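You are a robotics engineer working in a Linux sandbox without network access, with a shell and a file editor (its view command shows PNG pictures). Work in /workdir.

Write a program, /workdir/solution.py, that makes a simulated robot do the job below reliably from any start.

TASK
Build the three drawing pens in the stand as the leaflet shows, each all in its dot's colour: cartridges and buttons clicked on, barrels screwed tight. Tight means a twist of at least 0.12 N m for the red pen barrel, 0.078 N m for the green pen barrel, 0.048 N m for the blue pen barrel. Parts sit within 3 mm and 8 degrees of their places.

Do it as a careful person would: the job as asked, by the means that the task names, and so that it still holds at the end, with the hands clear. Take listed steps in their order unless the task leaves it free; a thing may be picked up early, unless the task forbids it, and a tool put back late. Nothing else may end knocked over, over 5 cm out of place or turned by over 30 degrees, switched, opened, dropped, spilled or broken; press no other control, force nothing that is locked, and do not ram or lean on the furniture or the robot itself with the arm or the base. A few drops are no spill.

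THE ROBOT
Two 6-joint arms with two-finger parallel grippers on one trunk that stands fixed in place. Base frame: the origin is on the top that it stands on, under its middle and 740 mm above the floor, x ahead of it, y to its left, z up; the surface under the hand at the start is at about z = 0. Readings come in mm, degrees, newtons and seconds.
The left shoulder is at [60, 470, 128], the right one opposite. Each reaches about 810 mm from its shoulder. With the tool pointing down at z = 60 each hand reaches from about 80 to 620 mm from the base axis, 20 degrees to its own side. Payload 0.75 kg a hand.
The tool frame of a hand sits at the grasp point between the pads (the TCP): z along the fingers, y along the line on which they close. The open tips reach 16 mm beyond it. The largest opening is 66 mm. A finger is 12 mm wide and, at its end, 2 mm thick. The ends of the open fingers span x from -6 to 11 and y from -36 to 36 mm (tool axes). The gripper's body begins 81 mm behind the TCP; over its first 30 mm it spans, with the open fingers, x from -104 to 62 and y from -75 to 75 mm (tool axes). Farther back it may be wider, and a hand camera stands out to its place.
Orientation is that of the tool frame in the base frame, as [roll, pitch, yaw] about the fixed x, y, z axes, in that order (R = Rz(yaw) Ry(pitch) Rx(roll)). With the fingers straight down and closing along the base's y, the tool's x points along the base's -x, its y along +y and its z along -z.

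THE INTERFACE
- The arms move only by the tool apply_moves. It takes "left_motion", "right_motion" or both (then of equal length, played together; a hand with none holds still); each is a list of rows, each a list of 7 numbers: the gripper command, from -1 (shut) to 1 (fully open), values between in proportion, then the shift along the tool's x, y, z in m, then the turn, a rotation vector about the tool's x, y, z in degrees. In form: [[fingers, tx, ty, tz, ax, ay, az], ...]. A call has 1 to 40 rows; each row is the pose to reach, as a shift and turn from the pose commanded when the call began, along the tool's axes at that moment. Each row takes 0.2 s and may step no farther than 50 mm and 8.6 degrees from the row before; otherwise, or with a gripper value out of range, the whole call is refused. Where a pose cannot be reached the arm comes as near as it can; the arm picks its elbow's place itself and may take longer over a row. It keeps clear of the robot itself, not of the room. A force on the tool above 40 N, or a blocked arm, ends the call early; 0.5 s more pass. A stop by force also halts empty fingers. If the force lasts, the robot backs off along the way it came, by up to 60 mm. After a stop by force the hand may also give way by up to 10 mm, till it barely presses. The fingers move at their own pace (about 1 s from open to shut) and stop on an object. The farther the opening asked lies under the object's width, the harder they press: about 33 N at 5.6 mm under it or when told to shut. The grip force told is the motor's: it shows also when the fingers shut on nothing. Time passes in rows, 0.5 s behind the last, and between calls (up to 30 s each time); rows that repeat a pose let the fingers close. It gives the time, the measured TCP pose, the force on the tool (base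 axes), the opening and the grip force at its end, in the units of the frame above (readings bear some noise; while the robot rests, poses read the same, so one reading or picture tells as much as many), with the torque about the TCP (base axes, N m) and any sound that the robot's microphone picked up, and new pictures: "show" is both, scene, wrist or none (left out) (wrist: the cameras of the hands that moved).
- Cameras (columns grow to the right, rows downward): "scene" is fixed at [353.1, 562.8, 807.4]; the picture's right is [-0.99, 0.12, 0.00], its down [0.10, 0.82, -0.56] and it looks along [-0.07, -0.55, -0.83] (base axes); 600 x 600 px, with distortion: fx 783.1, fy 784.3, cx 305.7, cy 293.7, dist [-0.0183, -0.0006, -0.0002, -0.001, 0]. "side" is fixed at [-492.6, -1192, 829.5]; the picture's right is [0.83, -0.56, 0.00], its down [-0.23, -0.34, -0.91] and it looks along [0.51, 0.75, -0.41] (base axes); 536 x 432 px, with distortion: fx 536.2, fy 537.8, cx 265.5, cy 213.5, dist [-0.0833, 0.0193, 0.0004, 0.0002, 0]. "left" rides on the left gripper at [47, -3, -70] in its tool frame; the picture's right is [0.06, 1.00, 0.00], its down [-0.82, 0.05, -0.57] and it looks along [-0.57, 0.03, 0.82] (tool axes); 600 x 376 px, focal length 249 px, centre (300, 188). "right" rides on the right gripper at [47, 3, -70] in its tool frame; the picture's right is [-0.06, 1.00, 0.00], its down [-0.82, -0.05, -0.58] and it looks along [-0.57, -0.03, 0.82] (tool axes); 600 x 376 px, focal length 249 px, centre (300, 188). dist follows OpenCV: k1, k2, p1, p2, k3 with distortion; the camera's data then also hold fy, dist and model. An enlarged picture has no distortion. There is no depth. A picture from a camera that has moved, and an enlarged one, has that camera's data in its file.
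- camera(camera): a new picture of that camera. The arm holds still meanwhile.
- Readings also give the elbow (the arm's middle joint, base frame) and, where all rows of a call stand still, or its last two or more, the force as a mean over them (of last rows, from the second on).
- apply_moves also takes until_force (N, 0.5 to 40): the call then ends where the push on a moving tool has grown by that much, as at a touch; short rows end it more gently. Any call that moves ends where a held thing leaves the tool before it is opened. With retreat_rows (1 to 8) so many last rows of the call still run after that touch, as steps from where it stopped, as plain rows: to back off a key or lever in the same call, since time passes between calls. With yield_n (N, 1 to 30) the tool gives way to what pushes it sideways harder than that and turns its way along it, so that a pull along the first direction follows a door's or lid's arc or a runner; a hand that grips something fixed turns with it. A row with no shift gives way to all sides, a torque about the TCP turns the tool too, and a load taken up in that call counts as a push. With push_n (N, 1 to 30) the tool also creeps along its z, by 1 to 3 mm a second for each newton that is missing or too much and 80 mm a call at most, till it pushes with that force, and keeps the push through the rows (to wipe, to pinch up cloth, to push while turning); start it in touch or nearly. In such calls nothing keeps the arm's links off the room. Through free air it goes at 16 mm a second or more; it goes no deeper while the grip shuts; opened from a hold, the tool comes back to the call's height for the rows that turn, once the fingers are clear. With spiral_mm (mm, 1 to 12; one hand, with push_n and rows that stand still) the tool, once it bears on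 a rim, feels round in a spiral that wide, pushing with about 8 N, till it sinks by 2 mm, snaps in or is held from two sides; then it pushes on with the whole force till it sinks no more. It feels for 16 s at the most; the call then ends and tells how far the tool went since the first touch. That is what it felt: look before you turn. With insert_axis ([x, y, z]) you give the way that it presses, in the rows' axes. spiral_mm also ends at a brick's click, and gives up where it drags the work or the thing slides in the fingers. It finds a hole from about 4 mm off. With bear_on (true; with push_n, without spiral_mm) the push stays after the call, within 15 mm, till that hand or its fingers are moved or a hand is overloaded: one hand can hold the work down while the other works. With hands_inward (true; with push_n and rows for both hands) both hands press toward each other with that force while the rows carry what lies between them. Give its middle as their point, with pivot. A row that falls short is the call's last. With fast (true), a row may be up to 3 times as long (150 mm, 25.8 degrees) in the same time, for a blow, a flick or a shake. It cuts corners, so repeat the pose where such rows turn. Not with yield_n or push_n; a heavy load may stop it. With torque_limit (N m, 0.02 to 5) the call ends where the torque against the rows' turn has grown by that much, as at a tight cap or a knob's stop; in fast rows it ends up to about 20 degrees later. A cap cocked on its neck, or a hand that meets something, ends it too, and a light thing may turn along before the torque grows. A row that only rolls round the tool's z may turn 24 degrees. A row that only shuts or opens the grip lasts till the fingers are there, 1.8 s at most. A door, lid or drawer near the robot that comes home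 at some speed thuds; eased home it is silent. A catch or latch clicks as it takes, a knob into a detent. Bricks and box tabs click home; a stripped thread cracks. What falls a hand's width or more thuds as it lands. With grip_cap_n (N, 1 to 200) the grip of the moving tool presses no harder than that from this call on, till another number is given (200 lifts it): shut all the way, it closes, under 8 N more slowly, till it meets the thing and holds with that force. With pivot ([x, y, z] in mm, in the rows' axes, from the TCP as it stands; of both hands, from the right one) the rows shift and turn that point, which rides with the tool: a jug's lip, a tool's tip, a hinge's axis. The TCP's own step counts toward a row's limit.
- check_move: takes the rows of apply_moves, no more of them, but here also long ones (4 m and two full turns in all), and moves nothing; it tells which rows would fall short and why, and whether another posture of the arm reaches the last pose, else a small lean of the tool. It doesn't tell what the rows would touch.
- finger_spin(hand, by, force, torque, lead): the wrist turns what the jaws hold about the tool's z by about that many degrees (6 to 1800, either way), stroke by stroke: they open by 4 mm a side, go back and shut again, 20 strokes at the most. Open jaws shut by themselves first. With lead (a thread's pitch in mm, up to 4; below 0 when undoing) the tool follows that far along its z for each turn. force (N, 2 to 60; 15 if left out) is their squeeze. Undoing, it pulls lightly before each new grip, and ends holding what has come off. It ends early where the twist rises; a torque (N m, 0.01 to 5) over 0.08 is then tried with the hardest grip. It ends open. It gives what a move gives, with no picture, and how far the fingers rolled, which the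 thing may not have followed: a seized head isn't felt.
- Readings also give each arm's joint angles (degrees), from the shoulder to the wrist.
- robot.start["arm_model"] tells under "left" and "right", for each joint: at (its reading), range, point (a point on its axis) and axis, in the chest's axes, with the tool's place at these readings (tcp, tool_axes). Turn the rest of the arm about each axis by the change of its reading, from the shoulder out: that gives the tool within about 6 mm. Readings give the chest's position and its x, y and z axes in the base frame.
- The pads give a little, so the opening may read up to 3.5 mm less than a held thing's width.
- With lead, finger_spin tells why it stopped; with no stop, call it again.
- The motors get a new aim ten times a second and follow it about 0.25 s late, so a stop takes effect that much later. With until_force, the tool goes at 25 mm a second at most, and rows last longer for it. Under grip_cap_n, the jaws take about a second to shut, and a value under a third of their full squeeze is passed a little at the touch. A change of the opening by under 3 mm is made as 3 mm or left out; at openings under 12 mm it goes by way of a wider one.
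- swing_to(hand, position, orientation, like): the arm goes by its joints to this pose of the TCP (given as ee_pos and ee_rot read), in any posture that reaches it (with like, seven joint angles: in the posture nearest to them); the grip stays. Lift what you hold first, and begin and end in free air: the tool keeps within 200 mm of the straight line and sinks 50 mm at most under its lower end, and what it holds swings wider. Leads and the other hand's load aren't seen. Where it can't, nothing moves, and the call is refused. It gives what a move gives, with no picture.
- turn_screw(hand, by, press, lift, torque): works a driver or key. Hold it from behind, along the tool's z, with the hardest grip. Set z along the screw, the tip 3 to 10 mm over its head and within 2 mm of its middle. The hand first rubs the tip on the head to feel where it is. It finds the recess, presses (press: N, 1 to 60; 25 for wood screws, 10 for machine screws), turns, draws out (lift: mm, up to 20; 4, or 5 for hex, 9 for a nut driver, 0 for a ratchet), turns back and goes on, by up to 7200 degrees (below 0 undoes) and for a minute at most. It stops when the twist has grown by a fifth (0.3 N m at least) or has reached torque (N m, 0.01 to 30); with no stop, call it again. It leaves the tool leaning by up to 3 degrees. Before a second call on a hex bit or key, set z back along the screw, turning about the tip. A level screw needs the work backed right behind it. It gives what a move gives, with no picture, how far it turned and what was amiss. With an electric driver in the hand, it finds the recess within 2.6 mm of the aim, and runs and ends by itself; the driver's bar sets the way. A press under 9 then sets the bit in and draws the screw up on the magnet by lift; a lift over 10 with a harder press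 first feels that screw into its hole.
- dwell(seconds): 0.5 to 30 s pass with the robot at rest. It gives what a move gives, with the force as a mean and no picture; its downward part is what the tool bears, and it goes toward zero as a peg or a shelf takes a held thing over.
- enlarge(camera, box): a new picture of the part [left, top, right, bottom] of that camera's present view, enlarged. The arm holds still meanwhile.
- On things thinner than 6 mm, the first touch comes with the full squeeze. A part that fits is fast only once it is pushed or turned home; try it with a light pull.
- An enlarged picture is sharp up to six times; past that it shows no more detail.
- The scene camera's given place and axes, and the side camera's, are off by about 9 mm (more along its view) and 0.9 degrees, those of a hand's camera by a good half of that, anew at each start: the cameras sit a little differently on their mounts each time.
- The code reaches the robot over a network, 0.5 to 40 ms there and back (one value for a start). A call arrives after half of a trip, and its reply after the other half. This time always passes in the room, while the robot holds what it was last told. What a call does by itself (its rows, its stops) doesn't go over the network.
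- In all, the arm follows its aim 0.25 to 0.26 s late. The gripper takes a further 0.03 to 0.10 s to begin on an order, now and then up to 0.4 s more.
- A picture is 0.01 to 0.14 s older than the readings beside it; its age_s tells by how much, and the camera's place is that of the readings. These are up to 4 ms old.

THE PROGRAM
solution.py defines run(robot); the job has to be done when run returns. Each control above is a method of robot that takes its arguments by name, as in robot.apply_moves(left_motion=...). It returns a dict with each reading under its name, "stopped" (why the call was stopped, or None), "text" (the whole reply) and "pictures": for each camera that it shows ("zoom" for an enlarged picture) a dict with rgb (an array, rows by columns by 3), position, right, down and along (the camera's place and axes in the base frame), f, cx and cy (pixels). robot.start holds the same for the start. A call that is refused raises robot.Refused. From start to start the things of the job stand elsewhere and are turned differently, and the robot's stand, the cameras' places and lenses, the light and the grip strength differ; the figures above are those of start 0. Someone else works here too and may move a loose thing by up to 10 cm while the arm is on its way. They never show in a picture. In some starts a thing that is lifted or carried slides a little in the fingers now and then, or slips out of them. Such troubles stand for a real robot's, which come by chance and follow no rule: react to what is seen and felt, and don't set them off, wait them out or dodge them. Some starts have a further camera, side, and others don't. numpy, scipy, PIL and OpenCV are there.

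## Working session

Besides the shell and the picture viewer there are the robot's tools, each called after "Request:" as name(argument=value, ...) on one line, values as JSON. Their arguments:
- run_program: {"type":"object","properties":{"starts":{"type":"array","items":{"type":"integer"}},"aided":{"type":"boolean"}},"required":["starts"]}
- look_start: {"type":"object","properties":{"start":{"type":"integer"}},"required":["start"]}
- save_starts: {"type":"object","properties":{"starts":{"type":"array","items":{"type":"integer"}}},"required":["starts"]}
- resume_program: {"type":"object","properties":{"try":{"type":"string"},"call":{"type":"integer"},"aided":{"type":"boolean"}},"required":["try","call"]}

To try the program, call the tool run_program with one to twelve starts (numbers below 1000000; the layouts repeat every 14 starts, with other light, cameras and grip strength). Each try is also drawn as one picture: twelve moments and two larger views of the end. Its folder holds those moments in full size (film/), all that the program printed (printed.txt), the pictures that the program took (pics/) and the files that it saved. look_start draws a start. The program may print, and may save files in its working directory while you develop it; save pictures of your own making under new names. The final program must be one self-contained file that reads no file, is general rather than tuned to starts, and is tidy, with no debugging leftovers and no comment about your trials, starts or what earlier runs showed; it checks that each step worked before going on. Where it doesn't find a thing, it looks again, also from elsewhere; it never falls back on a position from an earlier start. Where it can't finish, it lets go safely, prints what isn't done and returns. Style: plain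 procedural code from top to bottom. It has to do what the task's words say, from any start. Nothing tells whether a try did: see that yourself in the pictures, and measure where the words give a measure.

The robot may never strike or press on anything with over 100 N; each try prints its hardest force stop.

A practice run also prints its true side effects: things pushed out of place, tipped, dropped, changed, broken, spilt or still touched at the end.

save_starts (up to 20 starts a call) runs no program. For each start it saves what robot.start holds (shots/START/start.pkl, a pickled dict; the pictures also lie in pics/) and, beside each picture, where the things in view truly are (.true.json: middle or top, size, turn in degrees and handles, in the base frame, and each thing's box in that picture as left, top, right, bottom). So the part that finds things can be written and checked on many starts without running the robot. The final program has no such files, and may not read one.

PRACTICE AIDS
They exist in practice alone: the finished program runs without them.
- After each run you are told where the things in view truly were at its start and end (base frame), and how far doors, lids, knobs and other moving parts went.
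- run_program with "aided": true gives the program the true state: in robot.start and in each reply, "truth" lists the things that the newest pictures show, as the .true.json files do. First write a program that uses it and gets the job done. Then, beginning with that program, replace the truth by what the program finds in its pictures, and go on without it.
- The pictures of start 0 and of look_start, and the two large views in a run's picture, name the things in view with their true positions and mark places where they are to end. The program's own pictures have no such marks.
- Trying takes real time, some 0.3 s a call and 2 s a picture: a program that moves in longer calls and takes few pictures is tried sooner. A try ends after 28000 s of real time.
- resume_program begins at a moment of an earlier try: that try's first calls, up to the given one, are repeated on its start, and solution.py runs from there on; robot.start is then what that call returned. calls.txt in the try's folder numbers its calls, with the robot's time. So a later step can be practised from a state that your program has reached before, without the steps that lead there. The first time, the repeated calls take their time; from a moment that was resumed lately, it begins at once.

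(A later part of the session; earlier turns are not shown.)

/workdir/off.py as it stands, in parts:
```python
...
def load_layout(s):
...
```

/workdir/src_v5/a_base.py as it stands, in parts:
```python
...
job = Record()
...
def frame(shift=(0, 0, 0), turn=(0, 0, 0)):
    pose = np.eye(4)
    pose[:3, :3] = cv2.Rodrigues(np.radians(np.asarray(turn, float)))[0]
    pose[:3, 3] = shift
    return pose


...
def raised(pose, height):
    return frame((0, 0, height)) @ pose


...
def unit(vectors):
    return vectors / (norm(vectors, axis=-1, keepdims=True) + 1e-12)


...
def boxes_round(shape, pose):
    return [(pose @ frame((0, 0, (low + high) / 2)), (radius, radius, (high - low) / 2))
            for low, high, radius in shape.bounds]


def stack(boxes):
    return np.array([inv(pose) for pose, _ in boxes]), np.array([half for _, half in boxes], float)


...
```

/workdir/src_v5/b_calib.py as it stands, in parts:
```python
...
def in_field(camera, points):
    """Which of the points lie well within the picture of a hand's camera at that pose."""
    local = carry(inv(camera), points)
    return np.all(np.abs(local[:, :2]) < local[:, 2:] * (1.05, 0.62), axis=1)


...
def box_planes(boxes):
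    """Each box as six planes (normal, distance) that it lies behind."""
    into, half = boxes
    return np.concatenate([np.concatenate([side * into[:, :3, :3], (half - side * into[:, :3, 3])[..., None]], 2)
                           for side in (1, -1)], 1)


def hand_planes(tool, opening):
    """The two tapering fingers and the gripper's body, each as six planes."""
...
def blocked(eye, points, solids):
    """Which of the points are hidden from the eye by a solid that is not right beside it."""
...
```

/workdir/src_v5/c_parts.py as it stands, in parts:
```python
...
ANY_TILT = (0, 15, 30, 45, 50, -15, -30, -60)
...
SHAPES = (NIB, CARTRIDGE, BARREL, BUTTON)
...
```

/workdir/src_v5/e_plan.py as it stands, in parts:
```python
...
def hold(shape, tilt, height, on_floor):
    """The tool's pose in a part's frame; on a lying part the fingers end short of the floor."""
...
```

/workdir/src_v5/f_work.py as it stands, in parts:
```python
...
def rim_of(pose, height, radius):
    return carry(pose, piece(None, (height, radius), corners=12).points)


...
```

```bash
cd /workdir; cat src/e_plan.py; cat exp/hooks.py exp/full.py exp/drops.py; ls exp
```

```text
# ---------------------------------------------------------------- planning grips

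RISE = 45.0


def hold(shape, tilt, height, on_floor):
    """The tool's pose in a part's frame; on a lying part the fingers end short of the floor."""
    slant = np.radians(tilt)
    depth = 6.0
    if on_floor:
        depth = min(depth, (shape.rest - 1.6 - 5.1 * abs(np.cos(slant))) / max(abs(np.sin(slant)), 0.01))
    return frame((0, 0, height)) @ pitch(180 + tilt) @ frame((-PAD_X, 0, depth - FINGER_TIP[2]))


def gape(shape):
    return 2 * shape.radius + 9


def turns_of(shape):
    return range(0, 360, 60 if shape is NIB else 10)


def turned_like(pose, model, step=0.01):
    """The pose turned about its own z, by a multiple of step, to come nearest to the model."""
    between = inv(pose) @ model
    angle = bearing((between[0, 0] + between[1, 1], between[1, 0] - between[0, 1]))
    return pose @ spin(step * round(angle / step))


def merit(arm, tool, opening, boxes, rise=RISE):
    """How well the hand can come straight down to the pose: up to 0 with room all round, or None."""
    q = joints_for(arm, tool, 1.0)
    above = None if q is None else joints_for(arm, raised(tool, rise), 1.0)
    if above is None or np.abs(above - q).max() > 45:
        return None
    balls = arm_balls(arm, q, opening) + (0, 0, 3, 0)
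    balls[2 * len(FINGER_BALLS):, 3] += 4
    room = gaps(balls, boxes).min()
    if room < 1.2:
        return None
    spare = np.minimum(np.minimum(q, above) - JOINT_LOW, JOINT_HIGH - np.maximum(q, above)) * (1, 1, 0.4, 1, 0.6, 2)
    cost = max(0.0, 3.6 - room) * 3 + max(0.0, 12 - spare.min()) / 4 + (abs(q[3]) + abs(q[5]) / 3) / 300
    return -cost - 1.5 * sum(np.abs(above - mishap).max() < 15 for mishap in arm.mishaps)


def best_of(options):
    return max((option for option in options if option is not None and option.merit is not None),
               key=lambda option: option.merit, default=None)


def best_turn(arm, shape, pose, grip, boxes, turns, rise=RISE):
    """The turn of the pose about its axis at which the grip suits the arm best."""
    options = []
    for turn in turns:
        turned = pose @ spin(turn)
        value = merit(arm, turned @ grip, gape(shape), boxes, rise)
        if value is not None:
            options.append(Record(pose=turned, merit=value - 8 * abs(turned[2, 1]) * is_lying(pose)))
    return best_of(options)


def turns_to_take(shape, pose, slants=(0,)):
    """Turns about a resting part's axis; on a lying part they leave both fingers about level."""
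    if not is_lying(pose):
        return turns_of(shape)
    level = np.degrees(np.arctan2(pose[2, 1], pose[2, 0]))
    return [level + half + slant for half in (0, 180) for slant in slants]


def ways_to_build_in(part, on_floor, boxes):
    """Each arm and grip that can bring the part into its place, with the best of the turns it may have there."""
    shape, found = part.shape, []
    for arm, tilt, height in itertools.product(job.arms, shape.tilts, shape.heights):
        grip = hold(shape, tilt, height, on_floor)
        seat = best_turn(arm, shape, seat_of(part), grip, boxes, turns_of(shape), shape.lead_in + 18)
        if seat is not None:
            cost = abs(tilt) / 40 + (tilt < 0) + 0.3 * (height != shape.heights[0])
            found.append(Record(arm=arm, grip=grip, place=seat.pose, merit=seat.merit - cost))
    return found


def direct_move(part, pose, ways, boxes):
    """The best of the ways to build the part in by which it can also be taken from the pose."""
    plans = []
    for way in ways:
        take = best_turn(way.arm, part.shape, pose, way.grip, boxes, turns_to_take(part.shape, pose))
        if take is not None:
            plans.append(Record(arm=way.arm, grip=way.grip, take=take.pose, place=way.place, kind="build",
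                                merit=way.merit + take.merit))
    return best_of(plans)


def free_spots(part, boxes):
    """Poses on the front of the board from which the part can go on, the best first.

    From the best it goes straight to its place; from the others it has to be stood up first.
    """
    shape, spots = part.shape, []
    ways = {flat: sorted(ways_to_build_in(part, flat, boxes), key=lambda way: -way.merit)[:4] for flat in (True, False)}
    if shape is not NIB:
        ways[True] += [Record(arm=arm, grip=hold(shape, 45, shape.heights[0], True), place=None, merit=-7.0)
                       for arm in job.arms]
    for x, y in itertools.product((-95, -120), range(-300, 301, 50)):
        poses = [lying(shape, (x, y), heading) for heading in range(0, 360, 20)]
        for pose in poses + [frame((x, y, BOARD_TOP))] * (shape is not NIB):
            axis = carry(pose, np.outer(np.linspace(shape.low, shape.high, 5), (0, 0, 1)))
            if gaps(np.c_[axis[:, :2], np.full((5, 2), (BOARD_TOP + 21, 20))], boxes).min() > 0:
                onward = direct_move(part, pose, ways[is_lying(pose)], boxes)
                if onward is not None:
                    spots.append(Record(pose=pose, merit=onward.merit - abs(y - seat_of(part)[1, 3]) / 300))
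    return sorted(spots, key=lambda spot: -spot.merit)


def way_to_put_down(arm, shape, grip, spots, boxes):
    best = None
    for spot in spots:
        if best is not None and spot.merit < best.merit + 0.3:
            break
        put = best_turn(arm, shape, spot.pose, grip, boxes, turns_to_take(shape, spot.pose))
        if put is not None:
            best = best_of([best, Record(pose=put.pose, merit=put.merit + spot.merit)])
    return best


def detour(part, boxes):
    """A move to a free spot, for a part that cannot be taken as it has to be held in the end."""
    shape, pose = part.shape, part.pose
    plans = []
    for arm, tilt, height in itertools.product(job.arms, range(-135, 150, 15), shape.spare_heights):
        grip = hold(shape, tilt, height, abs(tilt) > 30)
        take = best_turn(arm, shape, pose, grip, boxes, turns_to_take(shape, pose, (0, -10, 10, -20, 20)))
        if take is not None:
            cost = abs(take.pose[2] @ grip[:, 2] + 1) * 3 + 0.5 * (height != shape.spare_heights[0])
            plans.append(Record(arm=arm, grip=grip, take=take.pose, kind="shift", merit=take.merit - cost))
    plans = sorted(plans, key=lambda plan: -plan.merit)[:14]
    spots = free_spots(part, boxes) if plans else []
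    for plan in plans:
        put = way_to_put_down(plan.arm, shape, plan.grip, spots, boxes)
        plan.place, plan.merit = (None, None) if put is None else (put.pose, plan.merit + put.merit)
    return best_of(plans)


def way_out(part, boxes):
    """A stroke of the shut fingers on top of a hemmed-in part that draws it into the open."""
    shape, pose = part.shape, part.pose
    middle = middle_of(shape, pose)
    top = np.r_[middle[:2], middle[2] + shape.rest if is_lying(pose) else corners_of(shape, pose)[:, 2].max()]
    walls = obstacles([part], floor_at(middle))
    balls = np.array([(*carry(pose, (0, 0, z)), radius) for low, high, radius in shape.bounds
                      for z in np.linspace(low + 3, high - 3, 4)])
    strokes = []
    for heading, length in itertools.product(range(0, 360, 15), (16, 26)):
        shift = length * spin(heading)[:3, 0]
        rooms = [gaps(balls + np.r_[share * shift, 0], walls).min() for share in (0, 0.25, 0.5, 1)]
        if min(rooms) > min(rooms[0], 0) - 0.3 and floor_at(middle + shift * (1 + 12 / length)) == floor_at(middle):
            room = gaps(np.r_[middle + shift, shape.radius][None], walls)[0]
            strokes.append(Record(shift=shift, merit=min(room, 22) + rooms[1] - length / 10))
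    plans = []
    for stroke in sorted(strokes, key=lambda stroke: -stroke.merit)[:4]:
        for arm, heading, tilt in itertools.product(job.arms, range(0, 360, 20), (0, 20, -20, 40, -40)):
            tool = frame(top, (0, 0, heading)) @ pitch(180 + tilt) @ frame((5 * np.sign(tilt) - PAD_X, 0, -16))
            merits = [merit(arm, frame(share * stroke.shift) @ tool, 0.0, boxes) for share in (0, 1)]
            if None not in merits:
                plans.append(Record(arm=arm, grip=inv(pose) @ tool, take=pose, place=frame(stroke.shift) @ pose,
                                    kind="drag", merit=stroke.merit / 4 + min(merits) - abs(tilt) / 15))
    return best_of(plans)


def plan_move(part):
    """How to take the part to its place; where that is tight or out of reach, into the open first."""
    boxes = obstacles([part])
    plan = direct_move(part, part.pose, ways_to_build_in(part, is_lying(part.pose), boxes), boxes)
    if plan is None or (plan.merit < -6 and not part.shifted):
        plan = best_of([detour(part, boxes), plan])
    if plan is None or (plan.merit < -8 and not part.shifted and part.shape is NIB):
        plan = way_out(part, boxes) or plan
    if plan is None:
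        raise Setback(f"no hand gets at the {part.name}")
    return plan




# ======== development hooks
import pickle as _pk, time as _tm, traceback as _tb, os as _os
np.set_printoptions(precision=2,suppress=True,linewidth=200)
def _log(*a):
    with open('log.txt','a') as f: print(*a,file=f)
def dbg(*a): _log('[%d t%.0f]'%(job.robot.n,job.robot.t),*a)
class _Rec:
    def __init__(s,robot): s._r=robot; s.start=robot.start; s.Refused=robot.Refused; s.n=0; s.last=robot.start; s.t=0; s.truth={}
    def __getattr__(s,name):
        def f(**k):
            s.n+=1
            try: r=getattr(s._r,name)(**k)
            except s.Refused as e: _log('   [%d REFUSED]'%s.n,e,''.join(_tb.format_stack(limit=6))); raise
            s.t=r.get('time_s',s.t)
            if r.get('pictures') and 'truth' in r: s.truth={t['name']:t for t in r['truth']}
            if 'time_s' in r:
                s.last=r
                with open('moves.txt','a') as fh:
                    for side in('left','right'):
                        if side+'_motion' in k: print(s.n,'%.0f'%s.t,side,len(k[side+'_motion']),'/'.join(x.name for x in _tb.extract_stack()[-7:-1] if x.name not in('g','f','send')),r[side+'_ee_pos'],r[side+'_joint angles'],r[side+'_force'],r[side+'_opening'],file=fh)
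            extra=[l[:150] for l in r['text'].split('\n') if not l.startswith(('left_','right_','chest','time_s','stops so far','left joints','right joints','stopped in')) and name!='enlarge']
            if extra or r['stopped']: _log('   [%d t%.0f %s]'%(s.n,s.t,name),(r['stopped'] or '')[:110],extra)
            return r
        return f
def slim(view): return view and Record(**{**view.__dict__,'layers':{},'rgb':cv2.imencode('.png',view.rgb)[1]})
def save_state(tag):
    for p in job.parts.values():
        if p.view is not None: p.view.layers={}
    _pk.dump({k:v for k,v in job.__dict__.items() if k!='robot'},open('state_%s.pkl'%tag,'wb'))
def load_state(robot,path):
    job.__dict__.update(_pk.load(open(path,'rb'))); job.robot=_Rec(robot)
    for p in job.parts.values(): p.shape=[s for s in SHAPES if s.kind==p.shape.kind][0]
def keep(tag,**k):
    _pk.dump(dict(k,parts={n:Record(**{**p.__dict__,'shape':p.shape.kind,'view':None}) for n,p in job.parts.items()},order=job.order,
                  loads=[(a.held and ((a.held[0].colour,a.held[0].shape.kind),a.held[1]),tool_pose(a),a.opening) for a in job.arms],truth=job.robot.truth),open('k%04d_%s.pkl'%(job.robot.n,tag),'wb'))
def brief(fit):
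    if not hasattr(fit,'part'): return 'nothing'
    P=fit.pose; return '%s o %s mid %s ax %s head %.0f sc %.0f sh %s shift %s%s'%(fit.part.name,np.round(P[:3,3],1),np.round(middle_of(fit.part.shape,P),1),np.round(P[:2,2]*57.3,1),bearing(P[:3,2]),fit.score,fit.shares,np.round(fit.shifts.ravel(),1),'' if fit.whole else ' cut')
def _key(p): return (p.colour,p.shape.kind)
def _wrap(name,after=None,before=None):
    f=globals()[name]
    def g(*a,**k):
        if before: before(*a,**k)
        t=_tm.process_time()
        try: r=f(*a,**k)
        except Setback as e:
            if not hasattr(e,'told'): e.told=1; dbg('SETBACK in',name,e)
            raise
        except Exception as e:
            if not hasattr(e,'told'): e.told=1; dbg('EXCEPTION in',name,_tb.format_exc())
            raise
        if after: after(r,_tm.process_time()-t,*a,**k)
        return r
    globals()[name]=g
def _rest(r,t,views,guesses):
    keep('rest%d'%len(views),views=[slim(v) for v in views],guesses=[(_key(p),g) for p,g in guesses],out=hasattr(r,'part') and (_key(r.part),r.pose)); dbg('  rest',brief(r))
def _pen(r,t,part,views,guess,play):
    keep('pen',views=[slim(v) for v in views],part=_key(part),guess=guess,play=play,out=hasattr(r,'part') and (_key(r.part),r.pose)); dbg('  pen',brief(r),[v.doubt for v in views])
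def _hand(r,t,arm,views):
    keep('hand',views=[slim(v) for v in views],arm=job.arms.index(arm),out=hasattr(r,'part') and (_key(r.part),r.pose))
    dbg('  hand',brief(r),hasattr(r,'pose') and np.round(six_of(inv(tool_pose(arm)@arm.held[1])@r.pose),1),'open',arm.opening)
_wrap('fit_resting',_rest); _wrap('fit_in_pen',_pen); _wrap('fit_in_hand',_hand)
_wrap('plan_move',lambda p,t,part: dbg('plan',part.name,p.arm.side,p.kind,'merit %.1f'%p.merit,'tilt %.0f'%angle_between(-p.grip[:3,2],np.array([0,0,1.])),'q',np.round(joints_for(p.arm,p.place@p.grip,-9)),'cpu %.1f'%t))
_wrap('pick_up',lambda r,t,part,p: dbg('picked',p.arm.opening))
_wrap('drag',lambda r,t,part,p: dbg('dragged by',(p.place-p.take)[:3,3]))
_wrap('put_down',lambda r,t,arm,place: dbg('put down',place[:3,3]))
_wrap('post_watcher',lambda r,t,arm,pts,posts: dbg('  post',posts[-1],'dist %.0f'%norm(carry(tool_pose(other_arm(arm)),other_arm(arm).mount[:3,3])-np.mean(pts,axis=0)),'cpu %.1f'%t))
def _rel(arm,place): P=tool_pose(arm)@arm.held[1]; return np.round(P[:3,3]-place[:3,3],1),np.round(P[:2,2]*57.3,1)
_n0=[0]
_wrap('peck',lambda r,t,arm,place,sink: dbg('  peck','IN' if r else 'rim','n',job.robot.n-_n0[0],*_rel(arm,place)),lambda *a:_n0.__setitem__(0,job.robot.n))
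_wrap('press_home',lambda r,t,arm,place,most: dbg('  press',arm.held[0].seated,'n',job.robot.n-_n0[0],*_rel(arm,place)),lambda *a:_n0.__setitem__(0,job.robot.n))
_wrap('inspect',lambda r,t,arm,part: dbg('  inspect %.1f'%r))
_wrap('grip_barrel',lambda r,t,arm,part: dbg('  grip',arm.side,arm.opening,tool_pose(arm)[:3,3]))
_wrap('roll_by',lambda r,t,arm,angle,step,**o: step<10 and dbg('    roll %.0f q6 %.1f lag %.2f Mz %.2f open %.1f'%(angle,arm.q[5],arm.aim[5]-arm.q[5],arm.twist,arm.opening),tool_pose(arm)[:3,3]))
_wrap('tighten',lambda r,t,arm,w: dbg('  tighten %.3f wanted %.3f'%(r,w)))
_wrap('learn_arm',lambda r,t,arm: dbg(arm.side,len(arm.sightings),arm.errors))
_wrap('search',lambda r,t: dbg('searched, missing',[p.name for p in missing()]))
_wrap('finish',lambda r,t,part: dbg('DONE',part.name),lambda part:(save_state('%04d'%job.robot.n),dbg('BEGIN',part.name)))
_wrap('clear_hand',None,lambda arm: dbg('clear hand',arm.side))
_wrap('get_ready'); _wrap('park')
_run=run
def run(robot): _run(_Rec(robot))
def carry_on():
    for shape, _, colour in itertools.product(SHAPES, range(5), COLOURS):
        part = job.parts[colour, shape.kind]
        if not part.done and (shape is NIB or part_below(part).done):
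            attempt(finish, part)
    for arm in job.arms: attempt(park, arm)
    print([part.name for part in job.parts.values() if not part.done])
_wrap('settle',lambda r,t,arm,goal,*a,**k: (not r or job.robot.n-_n0[0]>5) and dbg('  settle',r,job.robot.n-_n0[0],np.round(tool_pose(arm)[:3,3]-goal[:3,3],1),np.round(six_of(inv(goal)@tool_pose(arm))[3:],1)),lambda *a,**k:_n0.__setitem__(0,job.robot.n))
_wrap('handy_turn',lambda r,t,arm,place: dbg('  handy',np.round(six_of(inv(place)@r))))

_follow=follow; _todo={}
def follow(arm,path,*a,**k):
    if not _todo:
        rng=np.random.default_rng(int(abs(job.robot.start['left_ee_pos'][0]*10+job.robot.start['pictures']['scene']['position'][0]*100)))
        _todo['rng']=rng
        for s in SHAPES: _todo[COLOURS[rng.integers(3)],s.kind]=rng.uniform(0,1)
    if arm.held is not None and _key(arm.held[0]) in _todo and len(path)>8:
        i=max(1,int(_todo.pop(_key(arm.held[0]))*len(path)))
        _follow(arm,path[:i],*a,**k)
        dbg('RELEASE',arm.held[0].name,np.round(middle_of(arm.held[0].shape,tool_pose(arm)@arm.held[1])))
        set_grip(arm,26); set_grip(arm,0.); check_hold(arm)
        return _follow(arm,path[i-1:],*a,**k)
    return _follow(arm,path,*a,**k)
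askew.py
calib.py
drops.py
e1.py
e2.py
e3.py
e4.py
e5.py
e6.py
e7.py
e8.py
e9.py
full.py
hooks.py
lean.py
nibs.py
ph.py
probe.py
rim.py
s1.py
steps.py
topple.py
wiggle.py
```

```bash
cd /workdir; cat tmp_t.py; ls runs | tail -60; cat exp/full.py | tail -5; cat exp/nibs.py exp/topple.py; grep -h "put_down" runs/04[0-3]*/moves.txt | grep -v travel | head -30 | cut -c1-170
```

```text
exec(open('/workdir/off.py').read())
import multiprocessing as mp
def one(f):
    d=load_keep(f); s=int(f.split('start')[1].split('/')[0]); job.stand=frame(stand_of(s))
    if not d['out']: return None
    arm=job.arms[d['arm']]; part,in_tool=arm.held
    good=fit_in_hand(arm,d['views'])
    arm.held=part,flipped(part.shape,in_tool); t=time.time()
    bad=fit_in_hand(arm,d['views'])
    return part.shape.kind,f,good.share,good.score,bad.share,bad.score,time.time()-t
fs=sorted(glob.glob('/workdir/runs/04[036]_start*/k*_hand.pkl'))
with mp.Pool(2) as P: R=[r for r in P.imap(one,fs) if r]
pickle.dump(R,open('/tmp/flip.pkl','wb'))
for sh in SHAPES:
    a=np.array([r[2:] for r in R if r[0]==sh.kind]); q=[0,2,10,50,90,98,100]
    print(sh.kind,len(a),'good share',np.percentile(a[:,0],q),'bad share',np.percentile(a[:,2],q),'ratio bad/good',np.percentile(a[:,3]/a[:,1],q),'cpu',a[:,4].mean())
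040_start95
040_start96
041_start100
041_start101
041_start102
041_start103
041_start104
041_start106
041_start107
041_start108
041_start109
041_start97
041_start98
041_start99
042_start108
042_start110
042_start111
042_start112
042_start113
042_start114
042_start115
042_start120
043_start110
043_start112
043_start114
043_start120
043_start121
043_start122
043_start123
043_start124
044_start126
044_start127
044_start128
044_start129
044_start130
044_start131
044_start132
044_start133
044_start134
044_start135
044_start136
044_start137
045_start123465
045_start138
045_start139
045_start1400
045_start2711
045_start30011
045_start4106
045_start5239
045_start6740
045_start77713
045_start8141
045_start9542
046_start138
046_start139
046_start30011
047_start30011
048_start138
049_start138


_fin=finish
def finish(part):
    if part.shape is NIB: _fin(part)

_peck=peck; _top={}
def peck(arm,place,sink):
    part=arm.held[0]
    if not _top:
        _top.update(rng=np.random.default_rng(int(abs(job.robot.start['left_ee_pos'][0]*10+job.robot.start['pictures']['scene']['position'][0]*100))+9),todo=set(COLOURS))
    if part.shape is NIB and part.colour in _top['todo']:
        _top['todo'].discard(part.colour); r=_top['rng']; a=r.uniform(0,360); d=r.uniform(1.5,4.5); h=r.uniform(14,30)
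        slide(arm,frame(d*spin(a)[:3,0])@raised(place,h)@spin(r.uniform(-25,25))@inv(arm.held[1]),6.0)
        dbg('RELEASE',part.name,round(d,1),round(h)); set_grip(arm,26); rise(arm,45); set_grip(arm,0.); check_hold(arm)
    return _peck(arm,place,sink)
102 310 left 3 build_in/put_down/slide/follow [214.9, 92.7, 32.7] [72.6, 23.3, 0.0, 97.2, -10.9, 67.3, -62.5] [-0.2, -3.0, 5.3] 16.0
103 311 left 2 build_in/put_down/slide/follow [214.7, 93.4, 28.3] [72.6, 23.5, 0.0, 97.8, -11.0, 66.4, -62.3] [-1.1, -2.4, 15.8] 16.0
104 312 left 2 build_in/put_down/let_go/let_go [214.9, 93.2, 28.5] [72.6, 23.5, 0.0, 97.8, -11.0, 66.3, -62.3] [0.5, -2.0, 2.6] 16.0
105 313 left 2 put_down/let_go/let_go/set_grip [214.8, 93.4, 28.4] [72.5, 23.5, 0.0, 97.8, -10.9, 66.3, -62.4] [0.1, -2.5, 0.1] 27.0
106 314 left 4 put_down/let_go/let_go/rise/follow [214.4, 95.8, 70.1] [72.5, 19.7, 0.0, 95.0, -10.5, 73.4, -64.1] [-0.5, 0.5, -7.1] 27.0
152 391 left 4 build_in/put_down/slide/follow [227.1, 49.2, 38.3] [66.7, 26.0, 0.0, 90.4, 4.0, 63.9, 105.0] [1.2, -2.5, 4.5] 16.0
153 392 left 2 build_in/put_down/slide/follow [227.0, 46.8, 32.7] [66.7, 26.8, 0.0, 90.4, 4.4, 62.9, 104.7] [-4.8, 9.7, 4.3] 16.0
154 392 left 1 put_down/settle/slide/follow [227.1, 46.6, 32.7] [66.7, 26.8, 0.0, 90.4, 4.5, 62.9, 104.7] [-4.5, 10.6, 1.9] 16.0
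155 393 left 2 build_in/put_down/let_go/let_go [227.0, 46.9, 32.8] [66.7, 26.8, 0.0, 90.4, 4.5, 63.0, 104.9] [-0.6, 1.1, -1.5] 16.0
156 394 left 2 put_down/let_go/let_go/set_grip [227.5, 46.8, 32.7] [66.7, 26.8, 0.0, 90.4, 4.4, 62.9, 105.0] [4.3, -7.9, 0.3] 27.0
157 396 left 4 put_down/let_go/let_go/rise/follow [225.9, 48.4, 76.8] [66.7, 23.2, 0.0, 87.2, 4.3, 70.0, 105.0] [0.1, -0.6, -7.2] 27.0
210 484 left 3 build_in/put_down/slide/follow [224.6, 8.8, 29.1] [76.8, 22.6, 0.0, 103.2, -28.7, 35.2, -121.1] [0.3, -1.8, 4.6] 16.0
211 484 left 1 build_in/put_down/slide/follow [225.7, 7.5, 25.5] [76.9, 23.1, 0.0, 103.3, -29.9, 34.4, -119.7] [-0.3, -1.2, 8.7] 16.0
212 485 left 2 build_in/put_down/let_go/let_go [225.7, 7.3, 25.5] [76.8, 23.1, 0.0, 103.3, -29.9, 34.4, -120.0] [-0.5, 0.5, 2.4] 16.0
213 486 left 2 put_down/let_go/let_go/set_grip [226.4, 7.4, 25.7] [76.8, 23.1, 0.0, 103.3, -30.2, 34.4, -119.8] [1.1, -3.8, 2.1] 27.0
214 488 left 4 put_down/let_go/let_go/rise/follow [225.7, 8.4, 64.6] [76.9, 19.2, 0.0, 100.8, -25.9, 40.8, -125.3] [0.5, 0.8, -8.5] 27.0
95 310 left 4 build_in/put_down/slide/follow [174.0, 90.8, 36.5] [73.4, 17.1, 0.0, 105.3, -0.4, 58.3, -63.7] [0.2, -1.5, 4.8] 15.8
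96 311 left 2 build_in/put_down/slide/follow [173.1, 90.3, 30.9] [73.3, 17.7, 0.0, 105.6, 0.3, 57.3, -64.3] [-0.3, 1.2, 11.5] 15.8
97 312 left 1 put_down/settle/slide/follow [173.2, 89.9, 30.8] [73.2, 17.7, 0.0, 105.7, 0.4, 57.2, -64.4] [0.2, 2.2, 12.4] 15.8
98 313 left 2 build_in/put_down/let_go/let_go [173.2, 89.3, 30.8] [73.3, 17.7, 0.0, 105.7, 0.3, 57.0, -64.4] [0.6, 1.9, 2.2] 15.8
99 314 left 2 put_down/let_go/let_go/set_grip [173.3, 88.4, 31.0] [73.3, 17.7, 0.0, 105.7, 0.4, 56.7, -64.4] [1.0, -4.4, 1.0] 26.7
100 315 left 4 put_down/let_go/let_go/rise/follow [173.5, 88.6, 74.2] [73.3, 13.5, 0.0, 102.6, 0.4, 63.7, -64.4] [0.1, -1.1, -7.4] 26.7
150 391 right 3 build_in/put_down/slide/follow [171.5, 89.2, 32.1] [86.1, 36.5, 0.0, 79.0, -30.2, 47.0, 61.3] [-0.4, 2.4, 4.4] 15.8
151 392 right 1 build_in/put_down/slide/follow [171.7, 91.1, 29.8] [86.2, 36.8, 0.0, 79.2, -30.9, 46.1, 62.1] [0.5, -1.0, 8.5] 15.8
152 393 right 2 build_in/put_down/let_go/let_go [171.7, 90.7, 29.8] [86.2, 36.8, 0.0, 79.2, -30.9, 46.3, 62.0] [-1.0, -9.6, -1.9] 15.8
153 395 right 2 put_down/let_go/let_go/set_grip [172.6, 89.6, 29.9] [86.1, 36.8, 0.0, 79.1, -30.8, 46.7, 61.8] [-0.3, -8.8, 0.7] 26.7
154 396 right 4 put_down/let_go/let_go/rise/follow [171.8, 87.4, 72.3] [86.3, 33.3, 0.0, 76.4, -28.3, 52.7, 58.0] [0.8, 1.7, -7.3] 26.7
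130 360 left 3 build_in/put_down/slide/follow [253.8, 46.0, 40.2] [76.1, 38.3, 0.0, 74.0, -25.5, 85.0, 126.8] [0.4, -2.8, 4.2] 15.8
131 361 left 2 build_in/put_down/slide/follow [253.7, 45.7, 35.9] [76.1, 38.6, 0.0, 74.3, -25.7, 84.4, 127.4] [-1.3, 3.0, 9.5] 15.8
132 362 left 1 put_down/settle/slide/follow [253.7, 45.6, 35.9] [76.1, 38.6, 0.0, 74.3, -25.8, 84.4, 127.7] [0.0, -2.0, 10.3] 15.8
```

```bash
cd /workdir; sed -n 1,200p src/b_calib.py
```

```text
# ---------------------------------------------------------------- pictures

def make_view(picture, pose, hands=None, doubt=1.0):
    """A picture with its camera's pose, the doubt about that pose, and the hands that may be in its way."""
    return Record(rgb=picture["rgb"], f=picture["f"], centre=np.array([picture["cx"], picture["cy"]]),
                  size=np.array(picture["rgb"].shape[1::-1]), pose=pose, doubt=doubt, hands=hands, layers={})


def project(view, points, pose=None):
    pose = view.pose if pose is None else pose
    local = (np.asarray(points, float) - pose[:3, 3]) @ pose[:3, :3]
    return view.centre + view.f * local[..., :2] / np.maximum(local[..., 2:], 5.0)


def on_level(view, pixels, height):
    """Where the rays through the pixels meet a level plane."""
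    flat = (np.asarray(pixels, float) - view.centre) / view.f
    rays = np.concatenate([flat, np.ones_like(flat[..., :1])], -1) @ view.pose[:3, :3].T
    return view.pose[:3, 3] + rays * (height - view.pose[2, 3]) / np.minimum(rays[..., 2:], -0.02)


def in_picture(view, pixels, border=3):
    return np.all((pixels > border) & (pixels < view.size - border), axis=-1)


def in_field(camera, points):
    """Which of the points lie well within the picture of a hand's camera at that pose."""
    local = carry(inv(camera), points)
    return np.all(np.abs(local[:, :2]) < local[:, 2:] * (1.05, 0.62), axis=1)


def sample(image, pixels):
    pixels = np.asarray(pixels, np.float32) - 0.5
    return cv2.remap(image, pixels[..., 0], pixels[..., 1], cv2.INTER_LINEAR, borderMode=cv2.BORDER_REPLICATE)


def layer(view, skin):
    """The picture with its shadows brightened, or one that is higher on a black, pale or coloured skin."""
    if not view.layers:
        view.layers["smooth"] = cv2.GaussianBlur(view.rgb.astype(np.float32), (0, 0), 0.8)
        view.layers["evened"] = 18 * np.sqrt(view.layers["smooth"] + 3)
    if skin not in view.layers:
        rgb = view.layers["smooth"]
        r, g, b = cv2.split(rgb)
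        if skin == "black":
            view.layers[skin] = -0.2 * np.log(rgb.max(2) + 12)
        elif skin == "pale":
            view.layers[skin] = 0.25 * np.log(rgb.min(2) + 12)
        else:
            lead = {"red": np.minimum(r - g, r - 3 * g + 2 * b) - 9, "green": 1.2 * (g - np.maximum(r, b)),
                    "blue": 1.3 * (b - np.maximum(r, g))}[skin]
            view.layers[skin] = np.clip(lead / (r + g + b + 25), 0, 0.3)
    return view.layers[skin]


def blobs(view, colour):
    """The pixels of each patch of the colour, whatever its shade, the largest patch first."""
    count, labels, stats, _ = cv2.connectedComponentsWithStats((layer(view, colour) > 0.11).astype(np.uint8))
    patches = [np.argwhere(labels == i)[:, ::-1] + 0.5 for i in range(1, count) if stats[i, 4] >= 14]
    return sorted(patches, key=len, reverse=True)


def edges_across(view, skin, pixels, normals, width, scale):
    """How far along each normal the sharp step onto the skin lies, and whether there is one within width.

    A glossy part mirrors what lies round it at its rim, so the skin may begin a little behind the step.
    """
    reach, lag = int(2 * width), int(max(scale, 3))
    offsets = np.arange(-reach - 3 * lag, reach + 3 * lag + 1) / 2
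    lines = pixels[:, None] + offsets[:, None] * normals[:, None]
    aside = normals[:, None, ::-1] * (1, -1)
    rgb, on_skin = (sum(sample(layer(view, name), lines + k * aside) for k in (-1, 1)) / 2 for name in ("evened", skin))
    sharp = norm(np.roll(rgb, 2, 1) - np.roll(rgb, -2, 1), axis=2)
    peaks = (sharp >= np.roll(sharp, 1, 1)) & (sharp > np.roll(sharp, -1, 1)) & (sharp > 7)
    gain = sum(np.roll(on_skin, -k * lag, 1) for k in (1, 2, 3)) / 3 - np.roll(on_skin, lag, 1)
    gain = np.where(gain > 0.025, np.minimum(gain, 0.15), 0.02 * (sharp > 14) * (width < 1.6 * scale))
    merit = (peaks * gain * sharp / (sharp + 40))[:, 3 * lag:-3 * lag]
    return offsets[merit.argmax(1) + 3 * lag], merit.max(1) > 0


def steps_across(image, pixels, normals, width):
    """The steepest rise of the image along each normal: how far off it is, and the values either side."""
    offsets = np.arange(-width - 1.5, width + 1.51, 0.25)
    lines = pixels[:, None] + offsets[:, None] * normals[:, None]
    aside = normals[:, None, ::-1] * (1, -1)
    profile = sum(sample(image, lines + k * aside) for k in (-1, 0, 1)) / 3
    rise = profile[:, 8:] - profile[:, :-8]
    peak = np.clip(rise.argmax(1), 2, rise.shape[1] - 3)
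    rows = np.arange(len(peak))
    before, top, after = rise[rows, peak - 2], rise[rows, peak], rise[rows, peak + 2]
    found = offsets[peak + 4] + 0.5 * np.clip((before - after) / (2 * (before - 2 * top + after) - 1e-6), -1, 1)
    low, high = profile[rows, peak - 2], profile[rows, peak + 10]
    return found, low, np.where((top >= before) & (top >= after), high, low)


def box_planes(boxes):
    """Each box as six planes (normal, distance) that it lies behind."""
    into, half = boxes
    return np.concatenate([np.concatenate([side * into[:, :3, :3], (half - side * into[:, :3, 3])[..., None]], 2)
                           for side in (1, -1)], 1)


def hand_planes(tool, opening):
    """The two tapering fingers and the gripper's body, each as six planes."""
    fingers = [[(0, -side, 0, -opening / 2), (0, side, 0.32, opening / 2 + 8.2), (1, 0, 0.39, 15.3),
                (-1, 0, 0.39, 8.9), (0, 0, 1, 16.8), (0, 0, -1, 62)] for side in (1, -1)]
    planes = np.vstack([fingers, box_planes(stack([(frame((-21, 0, -141)), (83, 75, 60))]))])
    normals = planes[..., :3] @ tool[:3, :3].T
    return np.concatenate([normals, planes[..., 3:] + normals @ tool[:3, 3:]], 2)


def blocked(eye, points, solids):
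    """Which of the points are hidden from the eye by a solid that is not right beside it."""
    room = solids[..., 3] - solids[..., :3] @ eye
    rate = np.moveaxis(solids[..., :3] @ (points - eye).T, 2, 0) + 1e-9
    crossing = room / rate
    enter = np.maximum(np.where(rate < 0, crossing, 0).max(2), 40 / norm(points - eye, axis=1)[:, None])
    leave = np.where(rate > 0, crossing, np.inf).min(2)
    return (enter < np.minimum(leave, 0.996)).any(1)


def snap(*arms):
    """Pictures of the hands' cameras at rest."""
    reply = job.robot.apply_moves(**{arm.side + "_motion": [row(arm, np.zeros(6))] for arm in arms}, show="wrist")
    take_readings(reply)
    hands = np.vstack([hand_planes(tool_pose(arm), arm.opening) for arm in job.arms])
    return [make_view(reply["pictures"][arm.side], tool_pose(arm) @ arm.mount, hands) for arm in arms]


def zoom(camera, view, points, border=8.0):
    """An enlarged picture round the points, from the camera that took the view."""
    pixels = project(view, points)
    shape = view.size / view.size[0]
    pad = border * view.f / norm(np.mean(points, axis=0) - view.pose[:3, 3])
    width = np.clip(((np.ptp(pixels, axis=0) + 2 * pad) / shape).max(), view.size[0] / 6, view.size[0] * 0.9)
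    corner = np.clip((pixels.min(0) + pixels.max(0) - width * shape) / 2, 0, view.size - width * shape)
    box = [int(value) for value in (*corner, *(corner + width * shape))]
    picture = job.robot.enlarge(camera=camera, box=box)["pictures"]["zoom"]
    return make_view(picture, view.pose, view.hands, view.doubt)


# ---------------------------------------------------------------- the stand as a gauge

def stand_edges():
    """Points on the edges of the stand's top, dots and sockets, each with its way toward the white."""
    edges = []
    for y in ROWS:
        for angle in range(0, 360, 15):
            out = spin(angle)[:3, 0]
            edges.append((np.array([DOT_X, y, STAND_TOP]) + 7.95 * out, out))
        for angle, aside in itertools.product(range(30, 390, 60), (-2.5, 0, 2.5)):
            edges.append((carry(frame((SOCKET_X, y, STAND_TOP), (0, 0, angle)), (7.75, aside, 0)), spin(angle)[:3, 0]))
    for side in (1, -1):
        edges += [((40 * side, y, STAND_TOP), (-side, 0, 0)) for y in range(-90, 91, 5)]
        edges += [((x, 95 * side, STAND_TOP), (0, -side, 0)) for x in range(-35, 36, 5)]
    return np.array(edges, float).transpose(1, 0, 2)


STAND_POINTS, STAND_WAYS = stand_edges()
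DOTS = np.array([(DOT_X, y, STAND_TOP) for y in ROWS])


def fit_stand(view, guess, spread, widths):
    """The camera's pose from the stand's edges: the pose, its information matrix, and how many edges agree."""
    white = (view.rgb.min(2).astype(np.float32) / 255) ** 2.2
    along = np.cross(STAND_WAYS, (0, 0, 1))
    change = np.zeros(6)
    for width in widths:
        pose = guess @ nudge(change)
        pixels = project(view, STAND_POINTS, pose)
        normals = unit(project(view, STAND_POINTS + 0.1 * along, pose) - pixels)[:, ::-1] * (1, -1)
        normals *= np.sign(((project(view, STAND_POINTS + 0.1 * STAND_WAYS, pose) - pixels) * normals).sum(1))[:, None]
        found, low, high = steps_across(white, pixels, normals, width)
        seen = in_picture(view, pixels) & (high - low > 0.16 * (high + low) + 0.004)
        if seen.sum() < 25:
            return guess, None, 0
        targets = (pixels + found[:, None] * normals)[seen]

        def misses(six):
            return ((project(view, STAND_POINTS[seen], guess @ nudge(six)) - targets) * normals[seen]).sum(1)

        change, information = robust_fit(misses, change, spread, max(0.35, width / 6))
    return guess @ nudge(change), information, int((np.abs(misses(change)) < 0.5).sum())


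def robust_fit(misses, start, spread, scale):
    """Gauss-Newton that discounts outliers and holds the values near zero within their spread."""
    values = np.array(start, float)
    slopes = np.array([(misses(values + 0.01 * step) - misses(values)) / 0.01 for step in np.eye(len(values))]).T
    for _ in range(8):
        miss = misses(values)
        weights = 1 / (1 + (miss / scale) ** 2) ** 1.5 / (2 * scale) ** 2
        information = slopes.T @ (slopes * weights[:, None])
        values -= np.linalg.solve(information + np.diag(1 / spread ** 2),
                                  slopes.T @ (weights * miss) + values / spread ** 2)
    return values, information


def dot_rows(view):
    """Rows of three patches, one of each colour, that are spaced and sized like the stand's dots."""
```

```bash
cd /workdir; cat > tmp_u.py <<'E'
exec(open('/workdir/off.py').read())
load_layout(9)
arm=job.arms[0]
for sh in SHAPES[1:]:
  for flat in (False,True):
    for tilt in ANY_TILT:
        grip=hold(sh,tilt,sh.heights[0],flat); place=frame((8,0,sh.seat)); tool=raised(place,sh.lead_in+16)@grip
        rim=np.vstack([rim_of(place, sh.entry + h, 4.8) for h in (0.5,-5)])
        across=unit(np.cross(tool[:3,1],(0,0,1))); row_=[]
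        for offset in (-32,-24,-16,-8,0,8,16,24,32):
            moved=frame(offset*across)@tool; cam=moved@arm.mount
            solids=np.vstack([box_planes(stack(boxes_round(sh,moved@inv(grip)))),hand_planes(moved,2*sh.radius)])
            row_.append((in_field(cam,rim)&~blocked(cam[:3,3],rim,solids)).mean())
        print('%-10s'%sh.kind,int(flat),'%4d'%tilt,np.round(row_,2))
E
cat lib.py | head -20; python3 tmp_u.py
```

```text
import pickle, numpy as np, types, glob, sys
np.set_printoptions(precision=2,suppress=True,linewidth=200)
for _f in sorted(glob.glob('/workdir/src/*.py')): exec(open(_f).read())
cartridge  0    0 [0.   0.   0.   0.   0.67 1.   1.   1.   1.  ]
cartridge  0   15 [0.75 0.12 0.   0.   0.42 1.   1.   1.   1.  ]
cartridge  0   30 [1.   1.   1.   0.58 0.   0.42 1.   1.   1.  ]
cartridge  0   45 [1.   1.   1.   1.   0.42 0.   0.   0.   0.67]
cartridge  0   50 [1.  1.  1.  1.  0.5 0.  0.  0.  0. ]
cartridge  0  -15 [0.   0.   0.   0.42 1.   1.   1.   0.62 0.  ]
cartridge  0  -30 [0.   0.   0.21 0.79 1.   0.96 0.42 0.   0.  ]
cartridge  0  -60 [0.88 1.   0.67 0.25 0.   0.   0.   0.   0.  ]
cartridge  1    0 [1.   1.   0.5  0.   0.42 1.   1.   0.58 0.  ]
cartridge  1   15 [1.   0.58 0.   0.   0.33 1.   1.   1.   1.  ]
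cartridge  1   30 [1.   1.   1.   0.75 0.08 0.17 0.83 1.   1.  ]
cartridge  1   45 [1.   1.   1.   1.   0.42 0.   0.   0.   0.5 ]
cartridge  1   50 [1.   1.   1.   1.   0.54 0.   0.   0.   0.  ]
cartridge  1  -15 [0.   0.   0.   0.33 0.96 1.   1.   0.54 0.  ]
cartridge  1  -30 [0.   0.   0.21 0.79 1.   0.92 0.38 0.   0.  ]
cartridge  1  -60 [0.79 1.   0.62 0.25 0.   0.   0.   0.   0.  ]
barrel     0    0 [0.   0.   0.   0.   0.33 1.   1.   1.   0.96]
barrel     0   15 [0.   0.   0.   0.   0.04 0.75 1.   1.   1.  ]
barrel     0   30 [1.   1.   0.58 0.   0.   0.   0.42 1.   1.  ]
barrel     0   45 [1.   1.   1.   0.75 0.04 0.   0.   0.   0.  ]
barrel     0   50 [1.   1.   1.   0.83 0.17 0.   0.   0.   0.  ]
barrel     0  -15 [0.   0.   0.   0.   0.67 1.   0.67 0.04 0.  ]
barrel     0  -30 [0.   0.   0.   0.33 0.38 0.   0.   0.   0.  ]
barrel     0  -60 [0. 0. 0. 0. 0. 0. 0. 0. 0.]
barrel     1    0 [0.   0.   0.   0.   0.33 1.   1.   1.   0.96]
barrel     1   15 [0.   0.   0.   0.   0.   0.75 1.   1.   1.  ]
barrel     1   30 [1.   1.   0.75 0.17 0.   0.   0.17 0.83 1.  ]
barrel     1   45 [1.   1.   1.   0.75 0.12 0.   0.   0.   0.  ]
barrel     1   50 [1.   1.   1.   0.88 0.25 0.   0.   0.   0.  ]
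barrel     1  -15 [0.   0.   0.   0.   0.67 1.   0.67 0.   0.  ]
barrel     1  -30 [0.   0.   0.   0.33 0.38 0.   0.   0.   0.  ]
barrel     1  -60 [0. 0. 0. 0. 0. 0. 0. 0. 0.]
button     0    0 [0.58 0.04 0.   0.   0.5  1.   1.   1.   1.  ]
button     0   15 [1.   0.88 0.33 0.   0.17 0.83 1.   1.   1.  ]
button     0   30 [1.   1.   1.   0.42 0.   0.42 1.   1.   1.  ]
button     0   45 [1.   1.   1.   0.83 0.17 0.   0.17 0.88 1.  ]
button     0   50 [1.   1.   1.   1.   0.33 0.   0.   0.5  1.  ]
button     0  -15 [0.   0.   0.   0.42 1.   1.   1.   1.   0.67]
button     0  -30 [0.   0.12 0.5  1.   1.   1.   1.   1.   0.42]
button     0  -60 [1.   1.   1.   1.   1.   1.   1.   1.   0.71]
button     1    0 [0.58 0.04 0.   0.   0.5  1.   1.   1.   1.  ]
button     1   15 [1.   1.   0.33 0.   0.17 0.75 1.   1.   1.  ]
button     1   30 [1.   1.   1.   0.42 0.   0.33 1.   1.   1.  ]
button     1   45 [1.   1.   1.   0.88 0.25 0.   0.12 0.88 1.  ]
button     1   50 [1.   1.   1.   1.   0.33 0.   0.   0.5  1.  ]
button     1  -15 [0.   0.   0.   0.42 0.96 1.   1.   1.   0.62]
button     1  -30 [0.   0.   0.5  0.96 1.   1.   1.   0.96 0.38]
button     1  -60 [1.   1.   1.   1.   1.   1.   1.   1.   0.67]
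```

```bash
cd /workdir; ls runs/047_start30011 | head; grep -n -A28 "BEGIN red barrel" runs/047_start30011/log.txt | cut -c1-220 | head -60; grep -n -A28 "BEGIN green barrel" runs/047_start30011/log.txt | cut -c1-220 | head -40; head -20 runs/047_start30011/log.txt | cut -c1-200
```

```text
calls.txt
film
film.png
pics
printed.txt
solution.pygrep: runs/047_start30011/log.txt: No such file or directory
grep: runs/047_start30011/log.txt: No such file or directory
head: cannot open 'runs/047_start30011/log.txt' for reading: No such file or directory
```

```bash
cd /workdir; ls runs/046_start30011 | head -80 | tr '\n' ' '; grep -n -A22 "BEGIN red barrel" runs/046_start30011/log.txt | cut -c1-220 | head -40; cat runs/047_start30011/printed.txt | head -40; tail -60 runs/047_start30011/solution.py
```

```text
calls.txt film film.png k0053_rest1.pkl k0054_rest1.pkl k0055_rest1.pkl k0056_rest1.pkl k0057_rest1.pkl k0062_rest1.pkl k0063_rest1.pkl k0064_rest1.pkl k0067_rest1.pkl k0068_rest1.pkl k0073_rest1.pkl k0074_rest1.pkl k0078_rest2.pkl k0092_hand.pkl k0110_pen.pkl k0115_rest1.pkl k0115_rest2.pkl k0117_rest1.pkl k0120_rest1.pkl k0123_rest2.pkl k0140_rest1.pkl k0154_hand.pkl k0170_pen.pkl k0174_rest2.pkl k0192_rest1.pkl k0208_hand.pkl k0222_pen.pkl k0228_rest2.pkl k0246_hand.pkl k0246_pen.pkl k0278_pen.pkl k0283_rest2.pkl k0299_hand.pkl k0299_pen.pkl k0314_pen.pkl k0319_rest2.pkl k0336_hand.pkl k0336_pen.pkl k0356_hand.pkl k0356_pen.pkl k0370_pen.pkl k0375_rest2.pkl k0392_hand.pkl k0392_pen.pkl k0408_hand.pkl k0408_pen.pkl k0423_hand.pkl k0423_pen.pkl k0438_hand.pkl k0438_pen.pkl k0451_pen.pkl k0459_pen.pkl k0471_pen.pkl k0483_pen.pkl k0496_pen.pkl k0520_pen.pkl k0524_rest2.pkl k0539_hand.pkl k0539_pen.pkl k0564_pen.pkl k0573_pen.pkl k0586_pen.pkl k0598_pen.pkl k0611_pen.pkl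 k0637_pen.pkl k0642_rest2.pkl k0662_hand.pkl k0662_pen.pkl k0677_pen.pkl k0686_pen.pkl k0697_pen.pkl k0709_pen.pkl k0719_pen.pkl k0738_pen.pkl k0744_rest2.pkl k0763_hand.pkl k0763_pen.pkl 107:[370 t685] BEGIN red barrel
108-[370 t685] plan red barrel right build merit -1.6 tilt 45 q [ 57.  33.  74.  30.  35. 138.] cpu 0.3
109-[375 t701]   rest red barrel o [  50.  -169.9   16.3] mid [  49.9 -169.9   54.3] ax [-0.1 -0.1] head -140 sc 168 sh [0.83 0.87] shift [-0.   0.   0.5 -0.3]
110-[382 t709] picked 13.3
111-[387 t726]   post [ 0.93 -0.26 -0.27] dist 191 cpu 1.0
112-[392 t727]   pen red cartridge o [ 8.9 59.8 66.5] mid [10.6 59.2 94.5] ax [ 3.6 -1.1] head -17 sc 137 sh [0.5  0.98] shift [ 0.   0.  -0.5 -0.3] cut [0.3, 1.0]
113-[392 t727]   hand red barrel o [  9.7  62.5 135.7] mid [  9.6  62.2 173.7] ax [-0.2 -0.4] head -114 sc 228 sh [0.92 0.95] shift [-0.   0.1  0.1  0.1] cut [-0.6  0.1  0.6 -0.1 -0.2 -0. ] open 13.3
114-[395 t731]   peck rim n 3 [ 0.2  1.3 54.8] [ 0.6 -0.1]
115-[401 t735]   peck rim n 6 [ 0.6  1.5 54.6] [0.4 0.3]
116-[408 t738]   pen red cartridge o [ 9.1 59.6 66.1] mid [11.3 59.4 94. ] ax [ 4.6 -0.5] head -6 sc 136 sh [0.5  0.98] shift [ 0.   0.  -0.4 -0.3] cut [0.3, 1.0]
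117-[408 t738]   hand red barrel o [ 12.   58.4 128.9] mid [ 12.1  58.5 166.9] ax [0.1 0.3] head 61 sc 246 sh [0.95 0.97] shift [-0.   0.1  0.1  0. ] cut [ 0.1 -0.1 -0.1  0.1 -0.  -0. ] open 13.3
118-[411 t741]   peck rim n 3 [-0.1  0.2 55. ] [0.5 0.1]
119-[416 t745]   peck rim n 5 [ 1.5  0.6 55.2] [ 0.2 -0.1]
120-[423 t748]   pen red cartridge o [ 9.7 59.2 65.7] mid [12.9 58.6 93.5] ax [ 6.6 -1.2] head -10 sc 134 sh [0.5  0.97] shift [ 0.   0.  -0.1 -0.2] cut [0.3, 1.0]
121-[423 t748]   hand red barrel o [ 11.8  58.1 128.9] mid [ 11.8  58.4 166.9] ax [-0.   0.3] head 95 sc 236 sh [0.93 0.97] shift [-0.  0.  0. -0.] cut [ 0.3  0.   0.3  0.  -0.1  0. ] open 13.3
122-[426 t751]   peck rim n 3 [ 0.8  1.7 56. ] [0.2 0. ]
123-[429 t753]   peck rim n 3 [ 0.3  1.4 55.9] [ 0.1 -0.1]
124-[433 t768]   post [-0.59 -0.75 -0.28] dist 148 cpu 1.0
125-[438 t768]   pen red cartridge o [ 7.8 60.1 66.8] mid [ 7.9 60.2 94.8] ax [0.2 0.3] head 58 sc 139 sh [0.81 0.97] shift [ 0.  -0.1  0.1  0.1] [0.3, 0.3]
126-[438 t768]   hand red barrel o [ 15.2  57.8 131. ] mid [ 15.1  57.5 169. ] ax [-0.1 -0.5] head -101 sc 158 sh [0.93 0.77] shift [ 0.  0. -0.  0.] cut [-0.5 -0.5 -0.5 -0.2  0.4 -0. ] open 13.1
127-[441 t772]   peck IN n 3 [ 0.1  0.2 49.8] [0.5 0.6]
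128-[445 t778]   press False n 4 [0.  0.4 3.5] [ 0.2 -0.1]
129-[451 t782]   pen red barrel o [ 8.2 60.2 64.8] mid [  8.   60.1 102.8] ax [-0.2 -0.2] head -134 sc 268 sh [0.85 0.93] shift [-0.   0.2  0.1 -0. ] [0.3, 0.3]
right_ee_pos [363.0, 83.7, 119.8]
right_ee_rot [-179.4, -44.3, 78.7]
right_force [5.9, 5.0, 12.5]
right_opening 13.1
right_joint angles [56.3, 32.9, 0.0, 73.6, 28.7, 35.0, 139.3]
red nib unit [353.0, 100.0, 46.0] 1
green nib unit [353.0, 40.0, 47.0] 0
red ink cartridge [352.0, 102.0, 91.0] 4
red pen barrel [363.0, 96.0, 100.0] 1
green ink cartridge [353.0, 40.0, 91.0] 0
green pen barrel [395.0, -185.0, 55.0] 0

red nib unit [353.0, 100.0, 46.0] 1
green nib unit [353.0, 40.0, 47.0] 0
red ink cartridge [352.0, 102.0, 91.0] 4
red pen barrel [363.0, 96.0, 100.0] 1
green ink cartridge [353.0, 40.0, 91.0] 0
green pen barrel [395.0, -185.0, 55.0] 0

def run(robot):
    s=robot.start
    for k in ('right_ee_pos','right_ee_rot','right_force','right_opening','right_joint angles'): print(k,s[k])
    r=robot.camera(camera='scene')
    r2=robot.camera(camera='left')
    for q in (r,r2):
        for t in q.get('truth',[]):
            if t['name'].startswith(('red nib','red ink','red pen','green nib','green ink','green pen')): print(t['name'],t['centre'],t.get('tilt'))
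        print()
```

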